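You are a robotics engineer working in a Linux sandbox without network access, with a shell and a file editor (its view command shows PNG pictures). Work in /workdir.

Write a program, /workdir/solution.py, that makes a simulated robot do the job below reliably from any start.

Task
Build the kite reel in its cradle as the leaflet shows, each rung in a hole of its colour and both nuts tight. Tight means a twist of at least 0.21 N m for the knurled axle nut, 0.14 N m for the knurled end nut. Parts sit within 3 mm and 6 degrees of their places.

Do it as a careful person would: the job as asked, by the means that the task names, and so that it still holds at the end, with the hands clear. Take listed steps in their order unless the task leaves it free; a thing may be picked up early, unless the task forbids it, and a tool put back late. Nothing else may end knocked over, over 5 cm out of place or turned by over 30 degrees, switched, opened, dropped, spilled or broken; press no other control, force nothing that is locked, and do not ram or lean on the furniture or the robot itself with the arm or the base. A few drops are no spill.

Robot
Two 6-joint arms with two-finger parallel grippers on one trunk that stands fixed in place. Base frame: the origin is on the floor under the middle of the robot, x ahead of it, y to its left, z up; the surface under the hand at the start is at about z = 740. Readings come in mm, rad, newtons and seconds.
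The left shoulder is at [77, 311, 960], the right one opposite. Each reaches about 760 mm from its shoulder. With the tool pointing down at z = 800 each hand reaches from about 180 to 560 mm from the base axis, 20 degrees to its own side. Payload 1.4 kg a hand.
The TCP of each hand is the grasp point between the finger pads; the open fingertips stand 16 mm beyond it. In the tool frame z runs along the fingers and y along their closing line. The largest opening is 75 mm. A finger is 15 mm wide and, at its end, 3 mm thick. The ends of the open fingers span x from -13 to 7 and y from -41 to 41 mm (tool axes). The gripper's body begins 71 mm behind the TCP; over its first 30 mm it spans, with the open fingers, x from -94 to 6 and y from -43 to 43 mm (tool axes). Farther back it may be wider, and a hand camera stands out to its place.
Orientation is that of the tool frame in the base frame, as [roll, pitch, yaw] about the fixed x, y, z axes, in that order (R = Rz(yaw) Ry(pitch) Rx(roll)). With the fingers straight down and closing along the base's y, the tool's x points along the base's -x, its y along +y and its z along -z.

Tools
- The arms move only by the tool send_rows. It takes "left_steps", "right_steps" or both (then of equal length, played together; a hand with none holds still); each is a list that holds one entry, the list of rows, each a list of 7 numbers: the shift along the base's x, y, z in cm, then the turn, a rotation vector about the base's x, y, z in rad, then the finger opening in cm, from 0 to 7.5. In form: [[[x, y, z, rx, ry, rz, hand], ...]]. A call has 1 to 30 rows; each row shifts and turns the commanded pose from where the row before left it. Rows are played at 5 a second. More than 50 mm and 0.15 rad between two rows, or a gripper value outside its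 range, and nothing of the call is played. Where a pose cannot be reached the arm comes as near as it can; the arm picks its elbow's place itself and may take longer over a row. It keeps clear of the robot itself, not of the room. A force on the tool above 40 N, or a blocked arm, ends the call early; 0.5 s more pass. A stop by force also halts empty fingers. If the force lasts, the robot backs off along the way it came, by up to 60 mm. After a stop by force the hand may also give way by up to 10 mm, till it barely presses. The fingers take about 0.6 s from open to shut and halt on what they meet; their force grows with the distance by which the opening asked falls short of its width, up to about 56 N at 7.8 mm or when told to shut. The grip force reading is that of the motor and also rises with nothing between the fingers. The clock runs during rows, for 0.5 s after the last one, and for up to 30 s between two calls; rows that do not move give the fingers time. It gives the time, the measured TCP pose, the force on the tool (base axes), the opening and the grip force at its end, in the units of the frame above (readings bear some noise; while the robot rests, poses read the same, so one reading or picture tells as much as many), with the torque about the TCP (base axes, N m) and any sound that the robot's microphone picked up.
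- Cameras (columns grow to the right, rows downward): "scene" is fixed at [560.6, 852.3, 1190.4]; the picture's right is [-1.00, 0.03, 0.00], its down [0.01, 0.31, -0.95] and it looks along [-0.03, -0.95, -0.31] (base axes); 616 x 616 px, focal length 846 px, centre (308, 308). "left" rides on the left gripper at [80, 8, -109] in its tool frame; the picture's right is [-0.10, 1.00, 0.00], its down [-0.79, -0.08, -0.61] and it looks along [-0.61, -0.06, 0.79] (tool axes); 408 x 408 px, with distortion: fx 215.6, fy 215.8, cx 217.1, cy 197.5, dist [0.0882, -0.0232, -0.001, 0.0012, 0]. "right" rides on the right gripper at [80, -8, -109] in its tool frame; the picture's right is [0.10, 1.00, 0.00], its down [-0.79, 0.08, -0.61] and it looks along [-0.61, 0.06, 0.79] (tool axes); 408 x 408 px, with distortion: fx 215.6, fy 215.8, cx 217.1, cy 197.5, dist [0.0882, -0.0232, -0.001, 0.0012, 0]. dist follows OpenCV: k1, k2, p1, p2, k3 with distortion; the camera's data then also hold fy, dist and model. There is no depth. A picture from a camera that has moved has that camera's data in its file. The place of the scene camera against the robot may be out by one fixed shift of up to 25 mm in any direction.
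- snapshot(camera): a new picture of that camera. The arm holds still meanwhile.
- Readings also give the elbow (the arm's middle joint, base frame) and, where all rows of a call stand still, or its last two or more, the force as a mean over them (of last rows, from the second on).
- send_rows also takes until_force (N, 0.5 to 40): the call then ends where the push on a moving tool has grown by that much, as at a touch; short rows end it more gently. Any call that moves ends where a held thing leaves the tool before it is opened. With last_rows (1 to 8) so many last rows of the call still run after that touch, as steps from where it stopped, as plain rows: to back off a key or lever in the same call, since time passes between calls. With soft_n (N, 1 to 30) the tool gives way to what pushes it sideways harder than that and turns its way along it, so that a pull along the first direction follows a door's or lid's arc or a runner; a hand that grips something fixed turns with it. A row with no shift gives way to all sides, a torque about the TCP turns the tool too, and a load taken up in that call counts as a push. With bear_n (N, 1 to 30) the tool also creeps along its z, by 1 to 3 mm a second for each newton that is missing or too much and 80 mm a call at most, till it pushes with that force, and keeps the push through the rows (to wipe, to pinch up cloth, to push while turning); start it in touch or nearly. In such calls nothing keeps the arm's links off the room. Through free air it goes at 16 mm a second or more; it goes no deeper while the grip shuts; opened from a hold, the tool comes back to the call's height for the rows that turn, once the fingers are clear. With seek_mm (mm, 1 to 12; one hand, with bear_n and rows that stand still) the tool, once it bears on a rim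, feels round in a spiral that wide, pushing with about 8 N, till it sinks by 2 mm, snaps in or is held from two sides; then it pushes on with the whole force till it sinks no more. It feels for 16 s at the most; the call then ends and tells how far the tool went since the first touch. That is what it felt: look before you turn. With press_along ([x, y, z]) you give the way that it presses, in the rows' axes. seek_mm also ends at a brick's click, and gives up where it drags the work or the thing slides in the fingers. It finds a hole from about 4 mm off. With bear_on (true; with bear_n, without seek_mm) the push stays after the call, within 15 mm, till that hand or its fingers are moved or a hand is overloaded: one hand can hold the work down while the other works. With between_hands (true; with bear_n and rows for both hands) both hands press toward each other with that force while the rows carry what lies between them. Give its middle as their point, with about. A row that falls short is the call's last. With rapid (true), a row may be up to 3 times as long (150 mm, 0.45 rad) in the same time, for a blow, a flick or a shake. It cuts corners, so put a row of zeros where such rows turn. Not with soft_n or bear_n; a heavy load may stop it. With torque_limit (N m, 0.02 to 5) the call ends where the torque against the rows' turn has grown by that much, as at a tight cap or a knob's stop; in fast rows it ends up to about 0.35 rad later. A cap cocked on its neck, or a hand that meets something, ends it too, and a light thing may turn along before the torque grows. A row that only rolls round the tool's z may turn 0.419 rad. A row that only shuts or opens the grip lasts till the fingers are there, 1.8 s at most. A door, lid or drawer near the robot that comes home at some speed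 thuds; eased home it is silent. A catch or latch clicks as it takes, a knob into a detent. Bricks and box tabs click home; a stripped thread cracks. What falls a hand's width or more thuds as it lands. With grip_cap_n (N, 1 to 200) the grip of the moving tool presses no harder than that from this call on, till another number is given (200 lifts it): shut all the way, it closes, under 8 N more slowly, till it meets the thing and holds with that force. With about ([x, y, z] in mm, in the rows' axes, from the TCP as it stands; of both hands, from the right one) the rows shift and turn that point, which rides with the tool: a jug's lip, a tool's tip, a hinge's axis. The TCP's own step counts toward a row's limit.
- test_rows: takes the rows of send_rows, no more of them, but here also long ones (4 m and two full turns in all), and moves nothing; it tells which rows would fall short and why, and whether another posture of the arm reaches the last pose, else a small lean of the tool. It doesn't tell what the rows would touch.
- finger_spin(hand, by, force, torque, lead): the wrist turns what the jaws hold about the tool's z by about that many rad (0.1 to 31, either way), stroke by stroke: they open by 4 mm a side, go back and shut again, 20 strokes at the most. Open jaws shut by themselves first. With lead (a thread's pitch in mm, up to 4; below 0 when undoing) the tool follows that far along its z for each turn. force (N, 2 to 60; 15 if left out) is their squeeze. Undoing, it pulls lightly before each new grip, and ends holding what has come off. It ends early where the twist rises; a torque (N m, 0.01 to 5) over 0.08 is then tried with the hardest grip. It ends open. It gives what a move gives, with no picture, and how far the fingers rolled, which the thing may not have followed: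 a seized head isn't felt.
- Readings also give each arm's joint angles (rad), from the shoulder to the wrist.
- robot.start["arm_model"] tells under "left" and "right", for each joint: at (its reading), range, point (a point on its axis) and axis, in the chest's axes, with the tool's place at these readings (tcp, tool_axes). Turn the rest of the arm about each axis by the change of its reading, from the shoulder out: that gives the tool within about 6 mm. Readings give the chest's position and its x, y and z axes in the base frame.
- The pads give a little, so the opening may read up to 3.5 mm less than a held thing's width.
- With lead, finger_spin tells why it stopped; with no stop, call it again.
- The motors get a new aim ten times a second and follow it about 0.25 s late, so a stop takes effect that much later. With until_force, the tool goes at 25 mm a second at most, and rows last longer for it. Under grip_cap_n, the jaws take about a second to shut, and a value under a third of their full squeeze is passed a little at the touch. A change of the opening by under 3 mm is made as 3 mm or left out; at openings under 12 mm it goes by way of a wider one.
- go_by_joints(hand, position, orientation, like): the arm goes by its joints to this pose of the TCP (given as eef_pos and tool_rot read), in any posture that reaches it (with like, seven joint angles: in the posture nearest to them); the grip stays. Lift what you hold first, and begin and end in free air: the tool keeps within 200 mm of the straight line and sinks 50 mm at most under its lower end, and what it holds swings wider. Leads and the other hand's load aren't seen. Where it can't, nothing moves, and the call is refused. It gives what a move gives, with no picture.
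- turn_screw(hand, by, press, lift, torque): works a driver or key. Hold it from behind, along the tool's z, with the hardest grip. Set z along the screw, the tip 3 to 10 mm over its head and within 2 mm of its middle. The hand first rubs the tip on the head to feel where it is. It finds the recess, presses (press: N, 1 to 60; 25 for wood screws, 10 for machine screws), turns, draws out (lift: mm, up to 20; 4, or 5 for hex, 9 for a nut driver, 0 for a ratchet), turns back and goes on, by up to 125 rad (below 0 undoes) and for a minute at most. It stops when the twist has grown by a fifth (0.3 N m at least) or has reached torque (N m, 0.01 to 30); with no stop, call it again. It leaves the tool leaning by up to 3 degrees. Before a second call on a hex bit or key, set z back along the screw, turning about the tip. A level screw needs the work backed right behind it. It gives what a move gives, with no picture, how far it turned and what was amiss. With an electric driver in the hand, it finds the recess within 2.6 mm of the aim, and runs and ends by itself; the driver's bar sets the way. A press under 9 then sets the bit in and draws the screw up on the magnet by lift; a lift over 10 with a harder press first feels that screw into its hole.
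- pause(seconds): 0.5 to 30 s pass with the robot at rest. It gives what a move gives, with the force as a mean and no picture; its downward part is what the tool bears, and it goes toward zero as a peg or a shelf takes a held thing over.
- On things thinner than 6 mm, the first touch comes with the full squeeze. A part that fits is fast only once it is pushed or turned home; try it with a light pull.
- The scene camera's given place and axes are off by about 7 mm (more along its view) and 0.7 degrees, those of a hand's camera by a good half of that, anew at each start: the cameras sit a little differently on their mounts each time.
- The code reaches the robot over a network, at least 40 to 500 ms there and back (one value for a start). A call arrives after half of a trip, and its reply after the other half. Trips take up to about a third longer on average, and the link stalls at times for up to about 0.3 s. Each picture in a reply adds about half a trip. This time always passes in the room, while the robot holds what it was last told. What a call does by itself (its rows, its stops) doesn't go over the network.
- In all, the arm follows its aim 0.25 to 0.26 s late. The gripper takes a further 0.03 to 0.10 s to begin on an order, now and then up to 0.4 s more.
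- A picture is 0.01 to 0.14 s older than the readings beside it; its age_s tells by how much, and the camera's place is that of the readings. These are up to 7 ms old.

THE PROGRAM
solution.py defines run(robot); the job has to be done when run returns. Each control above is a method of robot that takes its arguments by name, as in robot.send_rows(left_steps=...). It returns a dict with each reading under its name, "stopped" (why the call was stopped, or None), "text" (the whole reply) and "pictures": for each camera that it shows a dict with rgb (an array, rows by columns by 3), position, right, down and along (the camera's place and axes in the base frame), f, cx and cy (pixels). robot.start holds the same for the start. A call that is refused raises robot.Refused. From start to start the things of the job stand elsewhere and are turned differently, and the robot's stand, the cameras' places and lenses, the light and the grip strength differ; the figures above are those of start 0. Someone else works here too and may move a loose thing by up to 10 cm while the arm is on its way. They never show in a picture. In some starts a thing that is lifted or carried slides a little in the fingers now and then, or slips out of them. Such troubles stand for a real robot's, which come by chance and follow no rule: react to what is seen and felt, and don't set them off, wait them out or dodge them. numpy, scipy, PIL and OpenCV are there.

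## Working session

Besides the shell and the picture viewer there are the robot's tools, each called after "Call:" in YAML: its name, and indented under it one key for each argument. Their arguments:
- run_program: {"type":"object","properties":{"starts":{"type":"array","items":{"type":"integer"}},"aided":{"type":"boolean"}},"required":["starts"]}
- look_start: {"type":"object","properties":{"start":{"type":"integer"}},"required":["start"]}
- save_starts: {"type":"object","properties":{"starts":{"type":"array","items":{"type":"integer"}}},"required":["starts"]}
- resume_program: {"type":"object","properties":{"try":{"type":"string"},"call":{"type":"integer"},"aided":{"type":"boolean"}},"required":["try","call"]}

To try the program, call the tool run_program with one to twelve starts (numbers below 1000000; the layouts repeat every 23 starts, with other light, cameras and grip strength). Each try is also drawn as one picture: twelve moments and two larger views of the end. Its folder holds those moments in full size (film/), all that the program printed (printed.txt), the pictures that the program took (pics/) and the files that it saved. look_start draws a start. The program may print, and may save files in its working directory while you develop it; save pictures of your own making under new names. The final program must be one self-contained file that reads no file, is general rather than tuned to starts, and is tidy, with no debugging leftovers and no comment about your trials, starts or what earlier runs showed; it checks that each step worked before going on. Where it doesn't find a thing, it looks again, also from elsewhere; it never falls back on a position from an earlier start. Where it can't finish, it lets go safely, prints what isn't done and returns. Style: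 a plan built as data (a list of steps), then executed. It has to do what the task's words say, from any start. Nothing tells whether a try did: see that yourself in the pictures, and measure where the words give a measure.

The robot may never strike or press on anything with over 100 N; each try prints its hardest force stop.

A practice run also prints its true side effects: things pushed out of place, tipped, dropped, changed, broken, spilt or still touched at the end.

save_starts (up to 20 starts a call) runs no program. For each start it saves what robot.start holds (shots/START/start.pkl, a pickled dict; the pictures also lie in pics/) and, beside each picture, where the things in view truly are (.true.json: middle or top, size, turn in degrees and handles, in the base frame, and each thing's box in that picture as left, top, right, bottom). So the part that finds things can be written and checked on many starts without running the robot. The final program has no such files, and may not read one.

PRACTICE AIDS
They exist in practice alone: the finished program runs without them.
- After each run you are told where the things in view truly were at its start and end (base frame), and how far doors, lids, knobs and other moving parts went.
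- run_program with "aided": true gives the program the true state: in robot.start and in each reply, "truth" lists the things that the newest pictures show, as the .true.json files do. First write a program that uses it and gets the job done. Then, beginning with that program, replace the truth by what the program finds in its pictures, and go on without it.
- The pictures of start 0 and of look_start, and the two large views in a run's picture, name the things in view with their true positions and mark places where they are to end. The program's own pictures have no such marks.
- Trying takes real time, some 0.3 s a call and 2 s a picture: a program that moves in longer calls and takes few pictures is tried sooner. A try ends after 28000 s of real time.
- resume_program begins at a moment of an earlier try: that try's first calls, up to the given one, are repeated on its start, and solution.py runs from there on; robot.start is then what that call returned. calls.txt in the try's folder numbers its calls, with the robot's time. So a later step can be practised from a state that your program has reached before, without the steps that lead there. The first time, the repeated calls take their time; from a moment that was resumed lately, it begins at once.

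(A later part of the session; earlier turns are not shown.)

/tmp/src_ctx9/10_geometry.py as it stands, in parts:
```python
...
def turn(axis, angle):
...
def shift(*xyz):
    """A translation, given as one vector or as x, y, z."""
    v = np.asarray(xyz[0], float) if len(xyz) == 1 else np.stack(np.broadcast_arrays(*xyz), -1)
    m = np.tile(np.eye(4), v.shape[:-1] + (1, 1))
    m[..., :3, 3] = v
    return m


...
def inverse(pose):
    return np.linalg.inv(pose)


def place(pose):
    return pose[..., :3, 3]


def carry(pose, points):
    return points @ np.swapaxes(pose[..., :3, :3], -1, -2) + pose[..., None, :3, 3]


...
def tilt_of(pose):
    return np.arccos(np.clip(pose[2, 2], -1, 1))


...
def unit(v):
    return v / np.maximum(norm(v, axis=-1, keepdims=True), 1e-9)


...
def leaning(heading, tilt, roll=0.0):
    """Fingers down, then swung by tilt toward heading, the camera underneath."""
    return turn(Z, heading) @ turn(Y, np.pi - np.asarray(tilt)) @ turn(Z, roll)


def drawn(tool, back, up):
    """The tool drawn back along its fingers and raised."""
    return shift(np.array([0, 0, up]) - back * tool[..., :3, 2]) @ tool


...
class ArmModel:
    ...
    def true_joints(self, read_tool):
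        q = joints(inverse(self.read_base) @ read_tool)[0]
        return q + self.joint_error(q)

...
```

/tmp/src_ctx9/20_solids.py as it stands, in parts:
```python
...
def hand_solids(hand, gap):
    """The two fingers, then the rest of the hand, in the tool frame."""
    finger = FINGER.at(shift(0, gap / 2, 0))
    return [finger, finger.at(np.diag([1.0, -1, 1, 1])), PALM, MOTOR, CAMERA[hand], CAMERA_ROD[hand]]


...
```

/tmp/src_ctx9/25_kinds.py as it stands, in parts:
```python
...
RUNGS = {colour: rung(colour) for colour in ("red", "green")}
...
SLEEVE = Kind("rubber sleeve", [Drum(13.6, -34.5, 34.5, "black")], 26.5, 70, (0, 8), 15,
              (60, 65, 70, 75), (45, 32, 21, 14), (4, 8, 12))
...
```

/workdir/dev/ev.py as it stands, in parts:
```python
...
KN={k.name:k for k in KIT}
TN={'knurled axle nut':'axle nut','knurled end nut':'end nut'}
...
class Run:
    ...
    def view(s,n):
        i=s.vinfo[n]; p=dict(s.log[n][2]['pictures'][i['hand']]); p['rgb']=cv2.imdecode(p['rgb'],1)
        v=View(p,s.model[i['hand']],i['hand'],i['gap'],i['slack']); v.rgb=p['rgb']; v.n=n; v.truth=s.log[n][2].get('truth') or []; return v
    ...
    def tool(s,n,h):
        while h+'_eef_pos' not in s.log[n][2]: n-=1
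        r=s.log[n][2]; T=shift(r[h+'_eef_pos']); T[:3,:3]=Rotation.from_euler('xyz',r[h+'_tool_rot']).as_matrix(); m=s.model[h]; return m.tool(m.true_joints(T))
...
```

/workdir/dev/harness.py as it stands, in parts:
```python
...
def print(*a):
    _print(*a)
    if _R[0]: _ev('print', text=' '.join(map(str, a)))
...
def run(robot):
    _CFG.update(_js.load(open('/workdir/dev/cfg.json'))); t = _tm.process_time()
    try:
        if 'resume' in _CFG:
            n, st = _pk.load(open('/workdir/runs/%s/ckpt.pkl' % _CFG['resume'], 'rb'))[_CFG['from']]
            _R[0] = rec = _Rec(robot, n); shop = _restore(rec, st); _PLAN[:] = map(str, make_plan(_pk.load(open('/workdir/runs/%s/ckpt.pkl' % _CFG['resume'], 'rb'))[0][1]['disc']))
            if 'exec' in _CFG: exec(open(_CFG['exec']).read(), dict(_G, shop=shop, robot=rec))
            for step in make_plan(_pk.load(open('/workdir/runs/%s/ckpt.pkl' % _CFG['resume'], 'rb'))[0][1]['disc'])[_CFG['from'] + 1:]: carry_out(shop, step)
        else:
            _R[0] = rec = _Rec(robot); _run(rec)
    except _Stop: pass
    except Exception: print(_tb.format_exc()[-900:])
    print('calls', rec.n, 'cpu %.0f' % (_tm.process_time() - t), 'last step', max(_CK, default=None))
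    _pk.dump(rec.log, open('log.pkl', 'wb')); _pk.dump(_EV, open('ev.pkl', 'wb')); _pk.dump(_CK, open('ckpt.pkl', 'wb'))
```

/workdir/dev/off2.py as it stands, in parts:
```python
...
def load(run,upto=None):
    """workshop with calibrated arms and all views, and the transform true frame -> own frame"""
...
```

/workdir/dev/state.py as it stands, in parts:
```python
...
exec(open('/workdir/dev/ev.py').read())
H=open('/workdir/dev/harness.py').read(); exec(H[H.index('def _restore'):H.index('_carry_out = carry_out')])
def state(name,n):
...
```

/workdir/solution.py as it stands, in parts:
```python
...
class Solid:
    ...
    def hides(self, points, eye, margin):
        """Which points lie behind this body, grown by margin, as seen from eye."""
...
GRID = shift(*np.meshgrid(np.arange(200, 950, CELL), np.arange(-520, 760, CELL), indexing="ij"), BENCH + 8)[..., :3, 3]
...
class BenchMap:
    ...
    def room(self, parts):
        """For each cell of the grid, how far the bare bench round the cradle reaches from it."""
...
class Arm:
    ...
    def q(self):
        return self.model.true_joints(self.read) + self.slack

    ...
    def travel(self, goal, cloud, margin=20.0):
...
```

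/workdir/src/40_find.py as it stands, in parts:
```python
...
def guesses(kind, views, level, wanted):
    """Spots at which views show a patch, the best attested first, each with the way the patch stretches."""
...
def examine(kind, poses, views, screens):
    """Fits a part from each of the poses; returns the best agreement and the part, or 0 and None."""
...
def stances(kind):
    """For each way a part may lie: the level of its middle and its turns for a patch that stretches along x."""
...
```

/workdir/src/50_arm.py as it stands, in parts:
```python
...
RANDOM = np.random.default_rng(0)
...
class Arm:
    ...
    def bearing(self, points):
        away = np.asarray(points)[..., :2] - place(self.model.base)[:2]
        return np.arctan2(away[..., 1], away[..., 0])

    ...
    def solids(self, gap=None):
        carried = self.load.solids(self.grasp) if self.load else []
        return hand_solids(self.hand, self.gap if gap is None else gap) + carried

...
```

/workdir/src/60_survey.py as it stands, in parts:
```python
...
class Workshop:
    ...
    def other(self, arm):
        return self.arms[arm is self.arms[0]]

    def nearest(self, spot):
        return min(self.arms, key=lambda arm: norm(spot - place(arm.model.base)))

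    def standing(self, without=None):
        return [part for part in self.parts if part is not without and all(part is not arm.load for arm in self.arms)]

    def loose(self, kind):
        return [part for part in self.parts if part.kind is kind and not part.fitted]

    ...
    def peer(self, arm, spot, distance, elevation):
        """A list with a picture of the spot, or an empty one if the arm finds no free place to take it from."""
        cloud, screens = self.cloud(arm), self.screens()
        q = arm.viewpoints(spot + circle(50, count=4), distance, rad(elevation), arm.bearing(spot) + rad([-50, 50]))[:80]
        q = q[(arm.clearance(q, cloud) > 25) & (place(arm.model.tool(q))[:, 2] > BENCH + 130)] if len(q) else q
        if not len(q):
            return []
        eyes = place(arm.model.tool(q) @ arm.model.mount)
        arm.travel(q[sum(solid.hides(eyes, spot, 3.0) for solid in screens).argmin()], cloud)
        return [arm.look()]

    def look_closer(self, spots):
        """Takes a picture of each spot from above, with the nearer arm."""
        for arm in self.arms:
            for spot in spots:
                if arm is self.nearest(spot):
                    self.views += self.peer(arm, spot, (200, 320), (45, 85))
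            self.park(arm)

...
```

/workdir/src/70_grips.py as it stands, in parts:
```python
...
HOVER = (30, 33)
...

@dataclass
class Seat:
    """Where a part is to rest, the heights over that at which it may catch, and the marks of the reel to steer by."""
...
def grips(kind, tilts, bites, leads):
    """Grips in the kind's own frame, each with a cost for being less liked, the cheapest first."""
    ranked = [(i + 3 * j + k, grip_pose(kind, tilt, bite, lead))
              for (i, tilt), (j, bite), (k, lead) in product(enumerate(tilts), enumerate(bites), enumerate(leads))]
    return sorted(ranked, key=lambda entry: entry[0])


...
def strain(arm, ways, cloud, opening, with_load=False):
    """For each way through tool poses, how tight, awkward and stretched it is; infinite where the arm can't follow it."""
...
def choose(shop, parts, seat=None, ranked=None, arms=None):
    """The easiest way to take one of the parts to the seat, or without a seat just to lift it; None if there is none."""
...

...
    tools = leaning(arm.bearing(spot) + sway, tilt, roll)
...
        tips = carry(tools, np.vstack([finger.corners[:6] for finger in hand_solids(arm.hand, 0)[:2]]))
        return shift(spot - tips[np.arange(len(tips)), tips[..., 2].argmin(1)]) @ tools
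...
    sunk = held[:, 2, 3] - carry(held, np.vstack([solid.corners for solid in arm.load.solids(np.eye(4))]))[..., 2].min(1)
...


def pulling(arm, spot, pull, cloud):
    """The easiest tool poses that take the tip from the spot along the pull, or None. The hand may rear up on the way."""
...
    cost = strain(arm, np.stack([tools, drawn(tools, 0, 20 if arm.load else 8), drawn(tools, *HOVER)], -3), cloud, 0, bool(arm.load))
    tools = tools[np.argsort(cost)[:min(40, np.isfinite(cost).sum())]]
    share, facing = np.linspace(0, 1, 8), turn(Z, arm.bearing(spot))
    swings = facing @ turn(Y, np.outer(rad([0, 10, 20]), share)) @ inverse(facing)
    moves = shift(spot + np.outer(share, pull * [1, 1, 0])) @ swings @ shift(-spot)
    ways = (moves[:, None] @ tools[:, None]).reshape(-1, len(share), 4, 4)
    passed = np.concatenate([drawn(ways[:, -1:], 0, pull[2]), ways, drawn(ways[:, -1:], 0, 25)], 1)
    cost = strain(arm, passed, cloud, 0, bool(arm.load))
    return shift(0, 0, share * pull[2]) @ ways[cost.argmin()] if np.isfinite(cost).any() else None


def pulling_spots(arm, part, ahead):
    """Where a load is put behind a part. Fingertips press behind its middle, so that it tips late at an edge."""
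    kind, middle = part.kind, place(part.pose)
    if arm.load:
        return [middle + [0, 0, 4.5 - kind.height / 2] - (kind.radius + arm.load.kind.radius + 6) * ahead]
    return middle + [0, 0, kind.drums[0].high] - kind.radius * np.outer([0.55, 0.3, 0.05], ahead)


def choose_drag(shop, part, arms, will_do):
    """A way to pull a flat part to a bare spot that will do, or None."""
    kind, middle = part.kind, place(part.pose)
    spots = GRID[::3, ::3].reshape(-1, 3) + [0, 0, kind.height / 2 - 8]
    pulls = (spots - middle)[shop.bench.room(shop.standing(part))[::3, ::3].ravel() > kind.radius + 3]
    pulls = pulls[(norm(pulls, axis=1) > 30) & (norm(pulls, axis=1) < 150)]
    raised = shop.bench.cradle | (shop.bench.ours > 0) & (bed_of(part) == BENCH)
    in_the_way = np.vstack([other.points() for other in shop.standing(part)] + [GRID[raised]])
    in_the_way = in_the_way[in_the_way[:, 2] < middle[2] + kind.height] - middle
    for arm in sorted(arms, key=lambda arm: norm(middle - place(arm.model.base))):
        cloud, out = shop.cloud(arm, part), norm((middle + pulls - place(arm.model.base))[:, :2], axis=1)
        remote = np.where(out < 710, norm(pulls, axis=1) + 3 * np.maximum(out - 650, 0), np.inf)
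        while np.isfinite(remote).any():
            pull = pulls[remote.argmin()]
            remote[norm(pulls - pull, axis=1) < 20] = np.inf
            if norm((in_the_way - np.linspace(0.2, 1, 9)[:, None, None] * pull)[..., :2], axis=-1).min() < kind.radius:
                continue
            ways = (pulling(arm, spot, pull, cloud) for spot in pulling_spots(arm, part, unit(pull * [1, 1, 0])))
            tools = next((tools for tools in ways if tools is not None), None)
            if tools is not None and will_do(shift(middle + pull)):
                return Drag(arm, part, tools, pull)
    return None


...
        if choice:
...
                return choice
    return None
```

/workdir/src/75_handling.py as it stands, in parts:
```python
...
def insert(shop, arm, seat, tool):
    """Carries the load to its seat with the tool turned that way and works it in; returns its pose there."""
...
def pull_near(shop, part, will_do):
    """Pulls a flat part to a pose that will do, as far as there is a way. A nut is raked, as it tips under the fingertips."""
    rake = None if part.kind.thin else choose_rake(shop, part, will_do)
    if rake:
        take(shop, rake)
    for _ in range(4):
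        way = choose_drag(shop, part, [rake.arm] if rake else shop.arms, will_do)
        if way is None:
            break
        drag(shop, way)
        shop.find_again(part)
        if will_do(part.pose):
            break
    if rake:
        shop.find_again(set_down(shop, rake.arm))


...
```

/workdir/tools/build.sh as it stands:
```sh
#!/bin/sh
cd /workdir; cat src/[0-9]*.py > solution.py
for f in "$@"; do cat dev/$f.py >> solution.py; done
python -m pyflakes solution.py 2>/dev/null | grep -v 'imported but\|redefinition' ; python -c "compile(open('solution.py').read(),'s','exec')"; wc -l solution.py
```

```bash
cd /workdir; python - <<'E'
import sys; sys.path.insert(0,'tools'); from ed import *
f='src/70_grips.py'
cut(f,'def choose_rake(','@dataclass\nclass Drag','')
cut(f,'def touching(','    cost = strain(arm, np.stack([tools, drawn(tools, 0, 20','''def touching(arm, spot, ahead):
    """Tool poses with the shut fingertips on the spot, or the foot of the load, which must not lean far ahead."""
    spans = ((-40, 40), (55, 90), (-50, 50)) if arm.load else ((-60, 60), (40, 70), (-105, 105))
    sway, tilt, roll = (rad(RANDOM.uniform(*span, 6000)) for span in spans)
    tools = leaning(arm.bearing(spot) + sway, tilt, roll)
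    if not arm.load:
        tips = carry(tools, np.vstack([finger.corners[:6] for finger in hand_solids(arm.hand, 0)[:2]]))
        return shift(spot - tips[np.arange(len(tips)), tips[..., 2].argmin(1)]) @ tools
    held = tools @ arm.grasp
    slope = held[:, :3, 2] / held[:, 2:3, 2]
    sunk = held[:, 2, 3] - carry(held, arm.load.solids(np.eye(4))[0].corners * [1, 1, 0] - [0, 0, arm.load.kind.height / 2])[..., 2].min(1)
    feet = place(held) - slope * (sunk[:, None] - 6) - [0, 0, 6]
    return (shift(spot - feet) @ tools)[(slope @ ahead < 0.47) & (norm(slope, axis=1) < 1.4)]


def pulling(arm, spot, pull, cloud):
    """The easiest tool poses that take the tip from the spot along the pull, or None. The hand may rear up on the way."""
    tools = touching(arm, spot, unit(pull * [1, 1, 0]))
''')
sub(f,"carry(held, arm.load.solids(np.eye(4))[0].corners * [1, 1, 0] - [0, 0, arm.load.kind.height / 2])[..., 2].min(1)","carry(held, np.vstack([solid.corners for solid in arm.load.solids(np.eye(4))]))[..., 2].min(1)")
sub(f,"- (kind.radius + 12) * ahead]","- (kind.radius + arm.load.kind.radius + 6) * ahead]")
open(f,'a').write('''

def choose_rake(shop, part, will_do):
    """A way for the nearest arm to take a long part by its end and pull a flat one with it, or None."""
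    arm = shop.nearest(place(part.pose))
    for tilts, kind in product(((53, 58, 63), (35, 42)), (SLEEVE, *RUNGS.values())):
        choice = shop.loose(kind) and choose(shop, shop.loose(kind), None, grips(kind, tilts, (14, 18), (11, 7)), [arm])
        if choice:
            later, holding = copy(shop), copy(arm)
            holding.load, holding.grasp, holding.gap = choice.part, inverse(choice.grip), kind.width
            later.arms = [holding, shop.other(arm)]
            if choose_drag(later, part, [holding], will_do):
                return choice
    return None
''')
sub('src/75_handling.py',"choose_rake(shop, part)\n","choose_rake(shop, part, will_do)\n")
E
sh tools/build.sh harness; (SLIP=35 timeout 550 python dev/fake.py '[-1,11]' 17 17,12 17,-12 > /tmp/a.txt 2>&1 &  SLIP=35 timeout 550 python dev/fake.py '[-1,11,13]' 4 11 4,-15 11,-15 2 20,-10 14 > /tmp/b.txt 2>&1; wait); cat /tmp/a.txt /tmp/b.txt
```

```text
2260 solution.py
   drag axle nut right [ -36. -123.    0.] [-11.  25.  53.] ('rubber sleeve', array([21., 11.]), array([ 0.2,  1.5,  0.2,  0. , -0.6, -0.5]))
17 -1:!the right arm has no clear way 11:!no arm can bring the axle nut to its place total 13 s 6 calls 2 pics cpu 270
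   drag axle nut right [ -24. -123.    0.] [-14.  25.  53.] ('rubber sleeve', array([22., 12.]), array([ 0.2,  1.4,  0.5, -0.1, -0.6, -0.5]))
   drag axle nut right [-56. -98.   0.] [-9. 22. 52.] ('rubber sleeve', array([26.,  7.]), array([ 0.2,  1.3,  0.7, -0.4, -0.5, -0.5]))
   relay rubber sleeve right [622.  26. 775.] [622.  26. 775.]
   relay axle nut right [ 768. -148.  747.] [ 620. -232.  747.]
17,12 -1:37 11:23 total 156 s 60 calls 12 pics cpu 45
17,-12 -1:0 11:!no arm can bring the axle nut to its place total 0 s 0 calls 0 pics cpu 90
   drag axle nut right [-80.  -9.   0.] [ 11. -26.  38.] ('red rung', array([43., 43.]), array([ 0.3,  1.4,  0.7, -0.4,  0.1,  0.8]))
   relay red rung right [407. 195. 782.] [ 488. -340.  747.]
4 -1:20 11:23 13:23 total 157 s 66 calls 15 pics cpu 36
   drag axle nut right [-81. -26.   0.] [10.  4. 53.] ('rubber sleeve', array([22.,  3.]), array([ 0.3,  1.4,  0.6, -0.4, -0.1, -0.1]))
   relay rubber sleeve right [471.  93. 775.] [471.  93. 775.]
11 -1:18 11:23 13:23 total 154 s 64 calls 15 pics cpu 23
   drag axle nut right [-80.  -9.   0.] [ 11. -26.  38.] ('red rung', array([43., 43.]), array([ 0.3,  1.4,  0.5, -0.3,  0.1,  0.8]))
   relay red rung right [407. 195. 782.] [ 488. -340.  747.]
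4,-15 -1:19 11:23 13:23 total 159 s 65 calls 15 pics cpu 28
   drag axle nut right [-93. -26.   0.] [10.  1. 53.] ('rubber sleeve', array([22.,  2.]), array([ 0.3,  1.5,  0.4, -0.3, -0. , -0. ]))
   relay rubber sleeve right [471.  93. 775.] [471.  93. 775.]
11,-15 -1:18 11:23 13:23 total 157 s 64 calls 15 pics cpu 19
   drag finger guard left [-85.  19. -14.] [15. -3.  5.] None
   relay finger guard left [668.  80. 742.] [428. 200. 742.]
   relay rubber sleeve right [750. -96. 775.] [ 620. -232.  775.]
2 -1:30 11:24 13:24 total 190 s 78 calls 17 pics cpu 55
   drag finger guard left [-103.   34.  -14.] [ 2. -0.  5.] None
20,-10 -1:0 11:23 13:29 total 127 s 52 calls 13 pics cpu 29
14 -1:0 11:23 13:24 total 102 s 47 calls 12 pics cpu 10
```

```bash
cd /workdir; python - <<'E'
import sys; sys.path.insert(0,'tools'); from ed import *
f='src/70_grips.py'
cut(f,'def pulling(','def pulling_spots','''def pulling(arm, spot, pull, cloud):
    """The easiest tool poses that take the tip from the spot along the pull, or None. The hand may rear up on the way."""
    def cost_of(ways):
        lean = 1 - np.abs((ways[:, 1] @ arm.grasp)[:, 2, 2]) if arm.load else 0
        return strain(arm, ways, cloud, 0, with_load=bool(arm.load)) + 40 * lean

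    tools = touching(arm, spot, unit(pull * [1, 1, 0]))
    cost = cost_of(np.stack([tools, drawn(tools, 0, 20 if arm.load else 8), drawn(tools, *HOVER)], -3))
    tools = tools[np.argsort(cost)[:min(40, np.isfinite(cost).sum())]]
    share, facing = np.linspace(0, 1, 8), turn(Z, arm.bearing(spot))
    swings = facing @ turn(Y, np.outer(rad([0, 10, 20]), share)) @ inverse(facing)
    moves = shift(spot + np.outer(share, pull * [1, 1, 0])) @ swings @ shift(-spot)
    ways = (moves[:, None] @ tools[:, None]).reshape(-1, len(share), 4, 4)
    cost = cost_of(np.concatenate([drawn(ways[:, -1:], 0, pull[2]), ways, drawn(ways[:, -1:], 0, 25)], 1))
    return shift(0, 0, share * pull[2]) @ ways[cost.argmin()] if np.isfinite(cost).any() else None


''')
E
sh tools/build.sh harness; cat > /tmp/g.py <<'E'
__name__='x'; exec(open('/workdir/dev/ev.py').read())
np.set_printoptions(precision=1,suppress=True,linewidth=200)
for name in ('027_start71','027_start89'):
    r=Run(name); print(name)
    for e in r.ev:
        if e['what']=='drag':
            print(' drag',e['n0'],e['n'],e['name'],e['hand'],e['pull'],place(e['tools'][0]),place(e['tools'][-1]))
            for n in range(e['n0']+1,e['n']+1):
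                rep=r.log[n][2]
                if 'left_eef_pos' in rep: print('      ',n,r.log[n][0],place(r.model[e['hand']].tool(r.model[e['hand']].true_joints(shift(rep[e['hand']+'_eef_pos'])@np.r_[np.c_[Rotation.from_euler('xyz',rep[e['hand']+'_tool_rot']).as_matrix(),[0,0,0]],[[0,0,0,1]]]))),np.array(rep[e['hand']+'_force']),rep['stopped'])
        if e['what']=='found': print(' found',e['n'],place(e['was']),[(place(p),round(np.degrees(tilt_of(p)))) for _,p in e['parts']])
        if e['what']=='raise': print(' raise',e['n'],e['text'])
        if e['what']=='stock': print(' stock',e['n'],[(place(p),round(np.degrees(tilt_of(p)))) for n,p,f in e['parts'] if 'guard' in n])
        if e['what']=='take' and 'guard' in e['name']: print(' take',e['n'],place(e['pose']))
    last=None
    for n in sorted(r.log):
        for t in (r.log[n][2].get('truth') or []):
            if isinstance(t,dict) and 'guard' in t.get('name',''):
                c=np.array(t['centre'])
                if last is None or norm(c-last)>2: print('   true',n,carry(r.G,c[None])[0],t.get('tilt')); last=c
E
python /tmp/g.py; SLIP=35 python dev/fake.py '[-1]' 4 11,-15
```

```text
2263 solution.py
027_start71
 stock 67 [(array([751.6,  55.8, 757.5]), 0)]
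 drag 67 75 finger guard left [-83.6  12.2 -15. ] [751.9  51.8 769.4] [672.1  62.7 758. ]
       68 send_rows [713.2  66.  848. ] [-3.9  2.2  1.9] None
       69 send_rows [725.8  60.1 815.8] [-2.   0.7  1.2] None
       71 send_rows [751.8  55.  775.1] [-4.   0.8  0.7] None
       72 send_rows [753.9  55.4 774.7] [-3.1  0.8  1.4] None
       73 send_rows [751.2  54.7 771.8] [ 3.4 -1.1 -1.3] None
       74 send_rows [679.5  61.6 760.3] [-0.8  0.7  1.7] None
       75 send_rows [674.1  62.8 787. ] [ 1.5 -0.6  0.1] None
 found 82 [668.5  70.3 742.2] [(array([694.4,  66. , 750.5]), 0)]
 raise 93 Lost('the fingers did not close on the finger guard')
 raise 93 Lost('the fingers did not close on the finger guard')
 stock 121 [(array([687.4,  54.6, 742.5]), 0)]
 drag 121 128 finger guard left [-31.4   1.4   0. ] [694.3  64.  756.4] [664.9  64.7 758.1]
       122 send_rows [672.7  74.9 807.6] [-2.9  0.8  0.9] None
       123 send_rows [672.7  74.8 807.7] [-1.3 -0.1  0.5] None
       125 send_rows [695.6  62.  763.5] [-1.7 -0.3  1. ] None
       126 send_rows [694.6  62.8 761.6] [-3.5  1.9  1. ] None
       127 send_rows [670.8  63.9 757. ] [ 1.8 -1.6  0.3] None
       128 send_rows [665.1  65.1 783.8] [ 0.5 -0.5 -0.2] None
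 found 135 [656.6  55.9 742.8] [(array([674.5,  54.8, 742.5]), 0)]
 take 143 [676.5  53.2 740.4]
 found 156 [488.  -52.  742.5] [(array([487.7, -49. , 742.5]), 0)]
 found 177 [ 632. -232.  775.] [(array([ 631.8, -232.1,  775. ]), 0)]
 take 647 [488.2 -48.5 740.4]
   true 0 [751.9  55.4 757. ] 0
   true 74 [696.9  64.7 747. ] 11
   true 75 [694.9  65.7 747. ] 11
   true 91 [687.9  56.8 747. ] 9
   true 92 [686.9  53.8 742. ] 0
   true 127 [676.9  53.8 742. ] 0
   true 142 [678.9  55.8 743. ] 0
   true 143 [676.9  56.8 769. ] 1
   true 144 [487.3 -52.1 766. ] 0
   true 145 [487.3 -51.1 753. ] 0
   true 146 [487.3 -50.1 743. ] 0
   true 647 [479.2 -60.1 759. ] 3
   true 648 [ 618.  -104.9  997. ] 1
   true 649 [ 616.  -105.8  982. ] 1
   true 653 [ 616.  -105.8  988. ] 3
   true 654 [ 616.  -105.8  985. ] 3
   true 657 [ 616.  -104.8  988. ] 3
   true 658 [ 615.  -105.8  982. ] 3
   true 659 [ 616.  -104.8  978. ] 4
   true 660 [ 618.  -104.9  975. ] 4
   true 667 [ 616.  -104.8  988. ] 4
   true 671 [ 615.  -105.8  985. ] 4
   true 672 [ 616.  -105.8  977. ] 4
   true 673 [ 618.  -104.9  974. ] 4
   true 674 [ 618.  -104.9  959. ] 4
   true 675 [ 618.  -104.9  943. ] 5
   true 676 [ 618.  -104.9  929. ] 5
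   true 677 [ 617.  -104.8  921. ] 4
   true 679 [ 617.  -104.8  909. ] 4
   true 680 [ 617.  -104.8  893. ] 4
   true 682 [ 617.  -104.8  886. ] 3
   true 714 [ 619.  -103.9  885. ] 0
   true 804 [ 617.  -104.8  886. ] 0
027_start89
 stock 66 [(array([799.6, 172.5, 757.5]), 0)]
 drag 66 74 finger guard left [-95.6  15.5 -15. ] [794.4 169.2 770.4] [703.1 184.  759. ]
       67 send_rows [752.9 179.  827. ] [-3.8  0.4  1.3] None
       68 send_rows [767.9 176.6 818.6] [ 0.4 -0.3  0.6] None
       70 send_rows [794.5 171.2 768.2] [ 2.1  0.6 -1.8] None
       71 send_rows [798.8 169.3 781.4] [ 0.9 -0.1 -1.1] None
       72 send_rows [797.  172.1 775.9] [-1.2  0.5 -0.2] None
       73 send_rows [711.9 184.4 758.2] [ 2.7 -0.6  0.7] None
       74 send_rows [705.8 184.7 786.9] [ 1.4  0.1 -0.5] None
 found 81 [706.7 190.2 742.1] [(array([726.5, 189.5, 750.5]), 0)]
 raise 529 Lost('the fingers did not close on the finger guard')
 stock 558 [(array([734.1, 184.4, 742.5]), 0)]
 drag 558 565 finger guard left [-30.1  15.6   0. ] [735.3 184.2 755.4] [707.2 199.4 757.4]
       559 send_rows [707.9 184.1 800.5] [-2.1  0.3  0.4] None
       561 send_rows [730.2 179.4 764.5] [-5.6  1.   3. ] None
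       562 send_rows [730.7 178.1 762.9] [-9.2  4.   6.1] None
       563 send_rows [731.4 179.2 762. ] [-8.2  3.   6.8] None
       564 send_rows [712.9 208.4 754.9] [ 1.1 -0.6  1. ] None
       565 send_rows [705.4 211.4 779.3] [ 2.9 -0.5 -1. ] None
 found 572 [700.  198.  741.2] [(array([716.2, 198.3, 742.5]), 0)]
 take 582 [716.2 198.7 741.4]
   true 0 [802.4 173.  757. ] 0
   true 73 [732.3 186.6 742. ] 0
   true 529 [731.3 184.6 742. ] 0
   true 564 [719.3 197.6 742. ] 0
   true 565 [716.3 198.5 742. ] 0
   true 581 [718.3 199.5 743. ] 0
   true 582 [714.3 199.5 770. ] 1
   true 583 [630.3   5.1 996. ] 0
   true 584 [627.3   7.  980. ] 1
   true 588 [628.3   6.  989. ] 0
   true 589 [628.3   6.  979. ] 1
   true 590 [629.3   5.  972. ] 1
   true 591 [629.3   5.  968. ] 1
   true 592 [628.3   6.  951. ] 1
   true 593 [629.3   6.  936. ] 1
   true 594 [628.3   6.  920. ] 1
   true 595 [628.3   6.  906. ] 1
   true 596 [629.3   5.  891. ] 1
   true 597 [629.3   5.  885. ] 0
   drag axle nut right [-80.  -9.   0.] [12. -5. 48.] ('red rung', array([17.,  7.]), array([ 0.3,  1.4,  0.4, -0.2,  0. ,  0.1]))
   relay red rung right [407. 195. 782.] [ 488. -340.  747.]
4 -1:20 total 57 s 20 calls 3 pics cpu 10
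   drag axle nut right [-93. -26.   0.] [10.  2. 53.] ('rubber sleeve', array([22.,  2.]), array([ 0.3,  1.5,  0.4, -0.3,  0. , -0. ]))
   relay rubber sleeve right [471.  93. 775.] [471.  93. 775.]
11,-15 -1:18 total 52 s 18 calls 3 pics cpu 6
```

```bash
cd /workdir; cat > /tmp/g2.py <<'E'
import sys; exec(open('/workdir/dev/state.py').read())
np.set_printoptions(precision=1,suppress=True,linewidth=200)
for name in sorted(d.split('/')[-2] for d in glob.glob('/workdir/runs/027*/ev.pkl')):
    r=Run(name)
    for e in r.ev:
        if e['what']=='found':
            kind=KN[e['parts'][0][0]]; views=[r.view(n) for n in r.vinfo if e['n0']<n<=e['n']]
            tr=[t for n in sorted(r.log) if n<=e['n'] for t in (r.log[n][2].get('truth') or []) if isinstance(t,dict) and TN.get(t.get('name'),t.get('name'))==kind.name][-1]
            print(name,e['n'],kind.name,'true',carry(r.G,np.array([tr['centre']],float))[0],tr['tilt'],'found',place(e['parts'][0][1]),'rays',[np.degrees([np.arctan2(*unit(place(e['was'])-place(v.camera))[1::-1]),np.arcsin(unit(place(v.camera)-place(e['was']))[2])]).round().tolist() for v in views])
            if kind.thin:
              for level,turns in stances(kind):
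                for spot,st in islice(guesses(kind,views,level,lambda s:True),1):
                    sc,p=examine(kind,[shift(spot)],views,[]); print('     ',level,round(sc,2),place(p.pose),round(np.degrees(tilt_of(p.pose)),1))
E
python /tmp/g2.py
```

```text
027_start71 82 finger guard true [694.9  65.7 747. ] 11 found [694.4  66.  750.5] rays [[-35.0, 46.0], [-41.0, 46.0], [-20.0, 45.0]]
      757.5 0.92 [694.4  66.  750.1] 6.9
      750.5 0.92 [695.7  65.3 748.6] 7.1
      742.5 0.91 [697.3  64.4 746.8] 7.6
027_start71 135 finger guard true [675.9  53.8 742. ] 0 found [674.5  54.8 742.5] rays [[-14.0, 47.0], [-20.0, 45.0], [-31.0, 48.0]]
      757.5 0.71 [673.1  55.6 746.2] 3.6
      750.5 0.8 [676.6  54.7 743.4] 4.1
      742.5 0.91 [678.9  54.1 741.2] 4.2
027_start71 156 finger guard true [487.3 -51.1 742. ] 0 found [487.7 -49.  742.5] rays [[61.0, 53.0], [51.0, 54.0], [65.0, 59.0]]
      757.5 0.78 [486.6 -50.6 746.6] 5.5
      750.5 0.83 [487.2 -49.8 745.1] 5.2
      742.5 0.84 [487.8 -48.8 743.4] 4.5
027_start71 177 rubber sleeve true [ 634.2 -232.9  775. ] 0 found [ 631.8 -232.1  775. ] rays [[8.0, 46.0], [14.0, 50.0], [-17.0, 49.0]]
027_start73 149 axle nut true [726.3 -54.6 747. ] 180 found [723.  -56.5 747.2] rays [[16.0, 46.0], [19.0, 46.0]]
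027_start73 528 axle nut true [712.2 -60.5 747. ] 180 found [708.9 -62.5 748.6] rays [[45.0, 46.0], [11.0, 45.0], [23.0, 46.0]]
027_start73 569 axle nut true [707.2 -62.5 747. ] 180 found [702.4 -64.1 748.8] rays [[21.0, 46.0], [12.0, 47.0], [-1.0, 45.0]]
027_start75 94 axle nut true [ 390.9 -351.8  747. ] 0 found [ 389.4 -352.4  747. ] rays [[23.0, 55.0], [32.0, 78.0], [-16.0, 75.0]]
027_start78 91 rubber sleeve true [708.9 246.9 775. ] 0 found [705.2 247.1 775. ] rays [[-20.0, 46.0], [-33.0, 45.0], [-7.0, 45.0]]
027_start80 83 axle nut true [755.4 -64.3 747. ] 0 found [756.9 -63.6 747. ] rays [[25.0, 47.0], [14.0, 47.0], [37.0, 46.0]]
027_start89 81 finger guard true [732.3 186.6 742. ] 0 found [726.5 189.5 750.5] rays [[-23.0, 46.0], [-12.0, 45.0], [-18.0, 45.0]]
      757.5 0.66 [726.3 189.7 748.1] 1.4
      750.5 0.66 [729.2 188.6 745.2] 0.2
      742.5 0.65 [732.  187.8 742.5] 0.6
027_start89 572 finger guard true [716.3 198.5 742. ] 0 found [716.2 198.3 742.5] rays [[-23.0, 49.0], [-10.0, 46.0], [-22.0, 45.0]]
      757.5 0.84 [714.5 199.1 746.2] 4.9
      750.5 0.89 [717.  198.5 743.6] 4.2
      742.5 0.9 [718.7 198.  741.7] 3.6
```

```bash
cd /workdir; python - <<'E'
import sys; sys.path.insert(0,'tools'); from ed import *
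f='src/60_survey.py'
sub(f,'''        """A list with a picture of the spot, or an empty one if the arm finds no free place to take it from."""''','''        """A list with a picture of the spot from a new side, or an empty one if the arm finds no free place for that."""''')
sub(f,'''        arm.travel(q[sum(solid.hides(eyes, spot, 3.0) for solid in screens).argmin()], cloud)
''','''        earlier = unit(np.array([place(view.camera) for view in self.views] + [spot]) - spot)
        novelty = norm(unit(eyes - spot)[:, None] - earlier, axis=-1).min(1)
        arm.travel(q[(sum(solid.hides(eyes, spot, 3.0) for solid in screens) - 0.9 * novelty).argmin()], cloud)
''')
sub(f,"self.views += self.peer(arm, spot, (200, 320), (45, 85))","self.views += self.peer(arm, spot, (200, 320), (35, 85))")
f='src/70_grips.py'
sub(f,'''    spots = GRID[::3, ::3].reshape(-1, 3) + [0, 0, kind.height / 2 - 8]
    pulls = (spots - middle)[shop.bench.room(shop.standing(part))[::3, ::3].ravel() > kind.radius + 3]
    pulls = pulls[(norm(pulls, axis=1) > 30) & (norm(pulls, axis=1) < 150)]
''','''    pulls = GRID[::3, ::3].reshape(-1, 3) + [0, 0, kind.height / 2 - 8] - middle
    spare = shop.bench.room(shop.standing(part))[::3, ::3].ravel() - kind.radius
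    usable = (spare > 3) & (norm(pulls, axis=1) > 30) & (norm(pulls, axis=1) < 150)
    pulls, cramped = pulls[usable], np.maximum(25 - spare[usable], 0)
''')
sub(f,"norm(pulls, axis=1) + 3 * np.maximum(out - 650, 0), np.inf)","norm(pulls, axis=1) + 2 * cramped + 3 * np.maximum(out - 650, 0), np.inf)")
# harness: no file is read
f='dev/harness.py'
s=open(f).read()
s=s.replace("_CFG.update(_js.load(open('/workdir/dev/cfg.json'))); t","_CFG.update(_BUILD_CFG); t")
open(f,'w').write(s)
open('tools/build.sh','w').write('''#!/bin/sh
cd /workdir; cat src/[0-9]*.py > solution.py
for f in "$@"; do cat dev/$f.py >> solution.py; done
[ $# -gt 0 ] && echo "_BUILD_CFG = $(cat dev/cfg.json)" >> solution.py
python -m pyflakes solution.py 2>/dev/null | grep -v 'imported but\\|redefinition' ; python -c "compile(open('solution.py').read(),'s','exec')"; wc -l solution.py
''')
E
echo '{"probe":1}' > dev/cfg.json; sh tools/build.sh harness; tail -2 solution.py; head -30 dev/ev.py; (SLIP=35 timeout 500 python dev/fake.py '[-1,11,13]' 4 11 2 20,-10 > /tmp/a.txt 2>&1 & timeout 500 python dev/fake.py None 6 14,-12 > /tmp/b.txt 2>&1; wait); cat /tmp/a.txt /tmp/b.txt
```

```text
2267 solution.py
    _pk.dump(rec.log, open('log.pkl', 'wb')); _pk.dump(_EV, open('ev.pkl', 'wb')); _pk.dump(_CK, open('ckpt.pkl', 'wb'))
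_BUILD_CFG = {"probe":1}
import glob,pickle,sys,time,os,json
for f in sorted(glob.glob('/workdir/src/[0-9]*.py')): exec(compile(open(f).read(),f,'exec'))
np.set_printoptions(linewidth=220,suppress=True,precision=1)
from PIL import Image, ImageDraw
exec(open('/workdir/dev/layouts.py').read())
KN={k.name:k for k in KIT}
TN={'knurled axle nut':'axle nut','knurled end nut':'end nut'}
class Fake:
    def __init__(s,start): s.start=start
class Run:
    def __init__(s,name):
        d=glob.glob(f'/workdir/runs/{name}*')[0]; s.name=os.path.basename(d); s.start=int(s.name.split('start')[1].split('_')[0])
        s.log=pickle.load(open(d+'/log.pkl','rb')); s.ev=pickle.load(open(d+'/ev.pkl','rb')); s.ck=pickle.load(open(d+'/ckpt.pkl','rb'))
        s.st=s.ck[min(s.ck)][1]; s.disc=s.st['disc']; s.model={}
        for h,a in s.st['arms'].items():
            m=s.model[h]=ArmModel(h); m.read_mount,m.wood=a['mount'],a['wood']; m.set(a['errors'])
        s.vinfo={e['n']:e for e in s.ev if e['what']=='view'}
        lay=s.start%23; xy=[v[1] for v in LAYOUTS.values() if v[0]==lay][0]
        t=shift(xy[0],xy[1],DISC_TOP)@turn(Z,rad(-45) if lay==0 else 0); t=t@turn(Z,np.round(rotation_between(t,s.disc)[2]/(np.pi/2))*np.pi/2)
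        s.G=s.disc@inverse(t)
    def view(s,n):
        i=s.vinfo[n]; p=dict(s.log[n][2]['pictures'][i['hand']]); p['rgb']=cv2.imdecode(p['rgb'],1)
        v=View(p,s.model[i['hand']],i['hand'],i['gap'],i['slack']); v.rgb=p['rgb']; v.n=n; v.truth=s.log[n][2].get('truth') or []; return v
    def truth(s,ns,name,near):
        T=[t for n in ns for t in s.log[n][2].get('truth') or [] if TN.get(t['name'],t['name'])==name]
        if not T: return None
        t=min(T,key=lambda t:norm(carry(s.G,np.array([t['centre']],float))[0]-near)); return dict(t,at=carry(s.G,np.array([t['centre']],float))[0])
    def subjects(s,e,after=False):
        return [Subject({'rings':RINGS,'axle':AXLE,'?':SLEEVED_AXLE}.get(u['name']) or KN[u['name']].drums,u['pose' if after else 'before'],u['spread'] if np.ndim(u['spread'])==2 else np.diag(u['spread']),[Solid(c,f.astype(float)) for c,f in u['screens']],u.get('search',(9,))) for u in e['subjects']]
    def tool(s,n,h):
   drag axle nut right [-80.  -9.   0.] [12. -5. 48.] ('red rung', array([17.,  7.]), array([ 0.3,  1.4,  0.4, -0.2,  0. ,  0.1]))
   relay red rung right [407. 195. 782.] [ 488. -340.  747.]
4 -1:20 11:23 13:23 total 157 s 66 calls 15 pics cpu 22
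   drag axle nut right [-81. -26.   0.] [12.  2. 53.] ('rubber sleeve', array([21.,  1.]), array([ 0.3,  1.4,  0.6, -0.3, -0. ,  0. ]))
   relay rubber sleeve right [471.  93. 775.] [471.  93. 775.]
11 -1:18 11:23 13:23 total 154 s 64 calls 15 pics cpu 16
   drag finger guard left [-97.  -5. -14.] [15. -0.  5.] None
   relay finger guard left [656.  56. 742.] [416. 176. 742.]
   relay rubber sleeve right [750. -96. 775.] [ 620. -232.  775.]
2 -1:29 11:24 13:23 total 186 s 76 calls 17 pics cpu 42
   drag finger guard left [-103.   22.  -14.] [ 2. -0.  5.] None
   relay finger guard left [692. 188. 742.] [668. 212. 742.]
20,-10 -1:0 11:23 13:44 total 157 s 67 calls 15 pics cpu 17
   relay axle nut right [ 451. -331.  752.] [ 404. -352.  747.]
6 -1:13 0:30 1:20 2:20 3:20 4:19 5:19 6:19 7:20 8:19 9:27 10:24 11:23 12:55 13:22 14:22 15:18 16:17 17:55 total 1230 s 462 calls 116 pics cpu 40
   drag finger guard left [-103.  -17.  -14.] [15.  2.  5.] None
14,-12 -1:6 0:29 1:19 2:19 3:22 4:20 5:20 6:20 7:20 8:19 9:28 10:25 11:24 12:55 13:24 14:23 15:18 16:17 17:55 total 1168 s 463 calls 115 pics cpu 50
```

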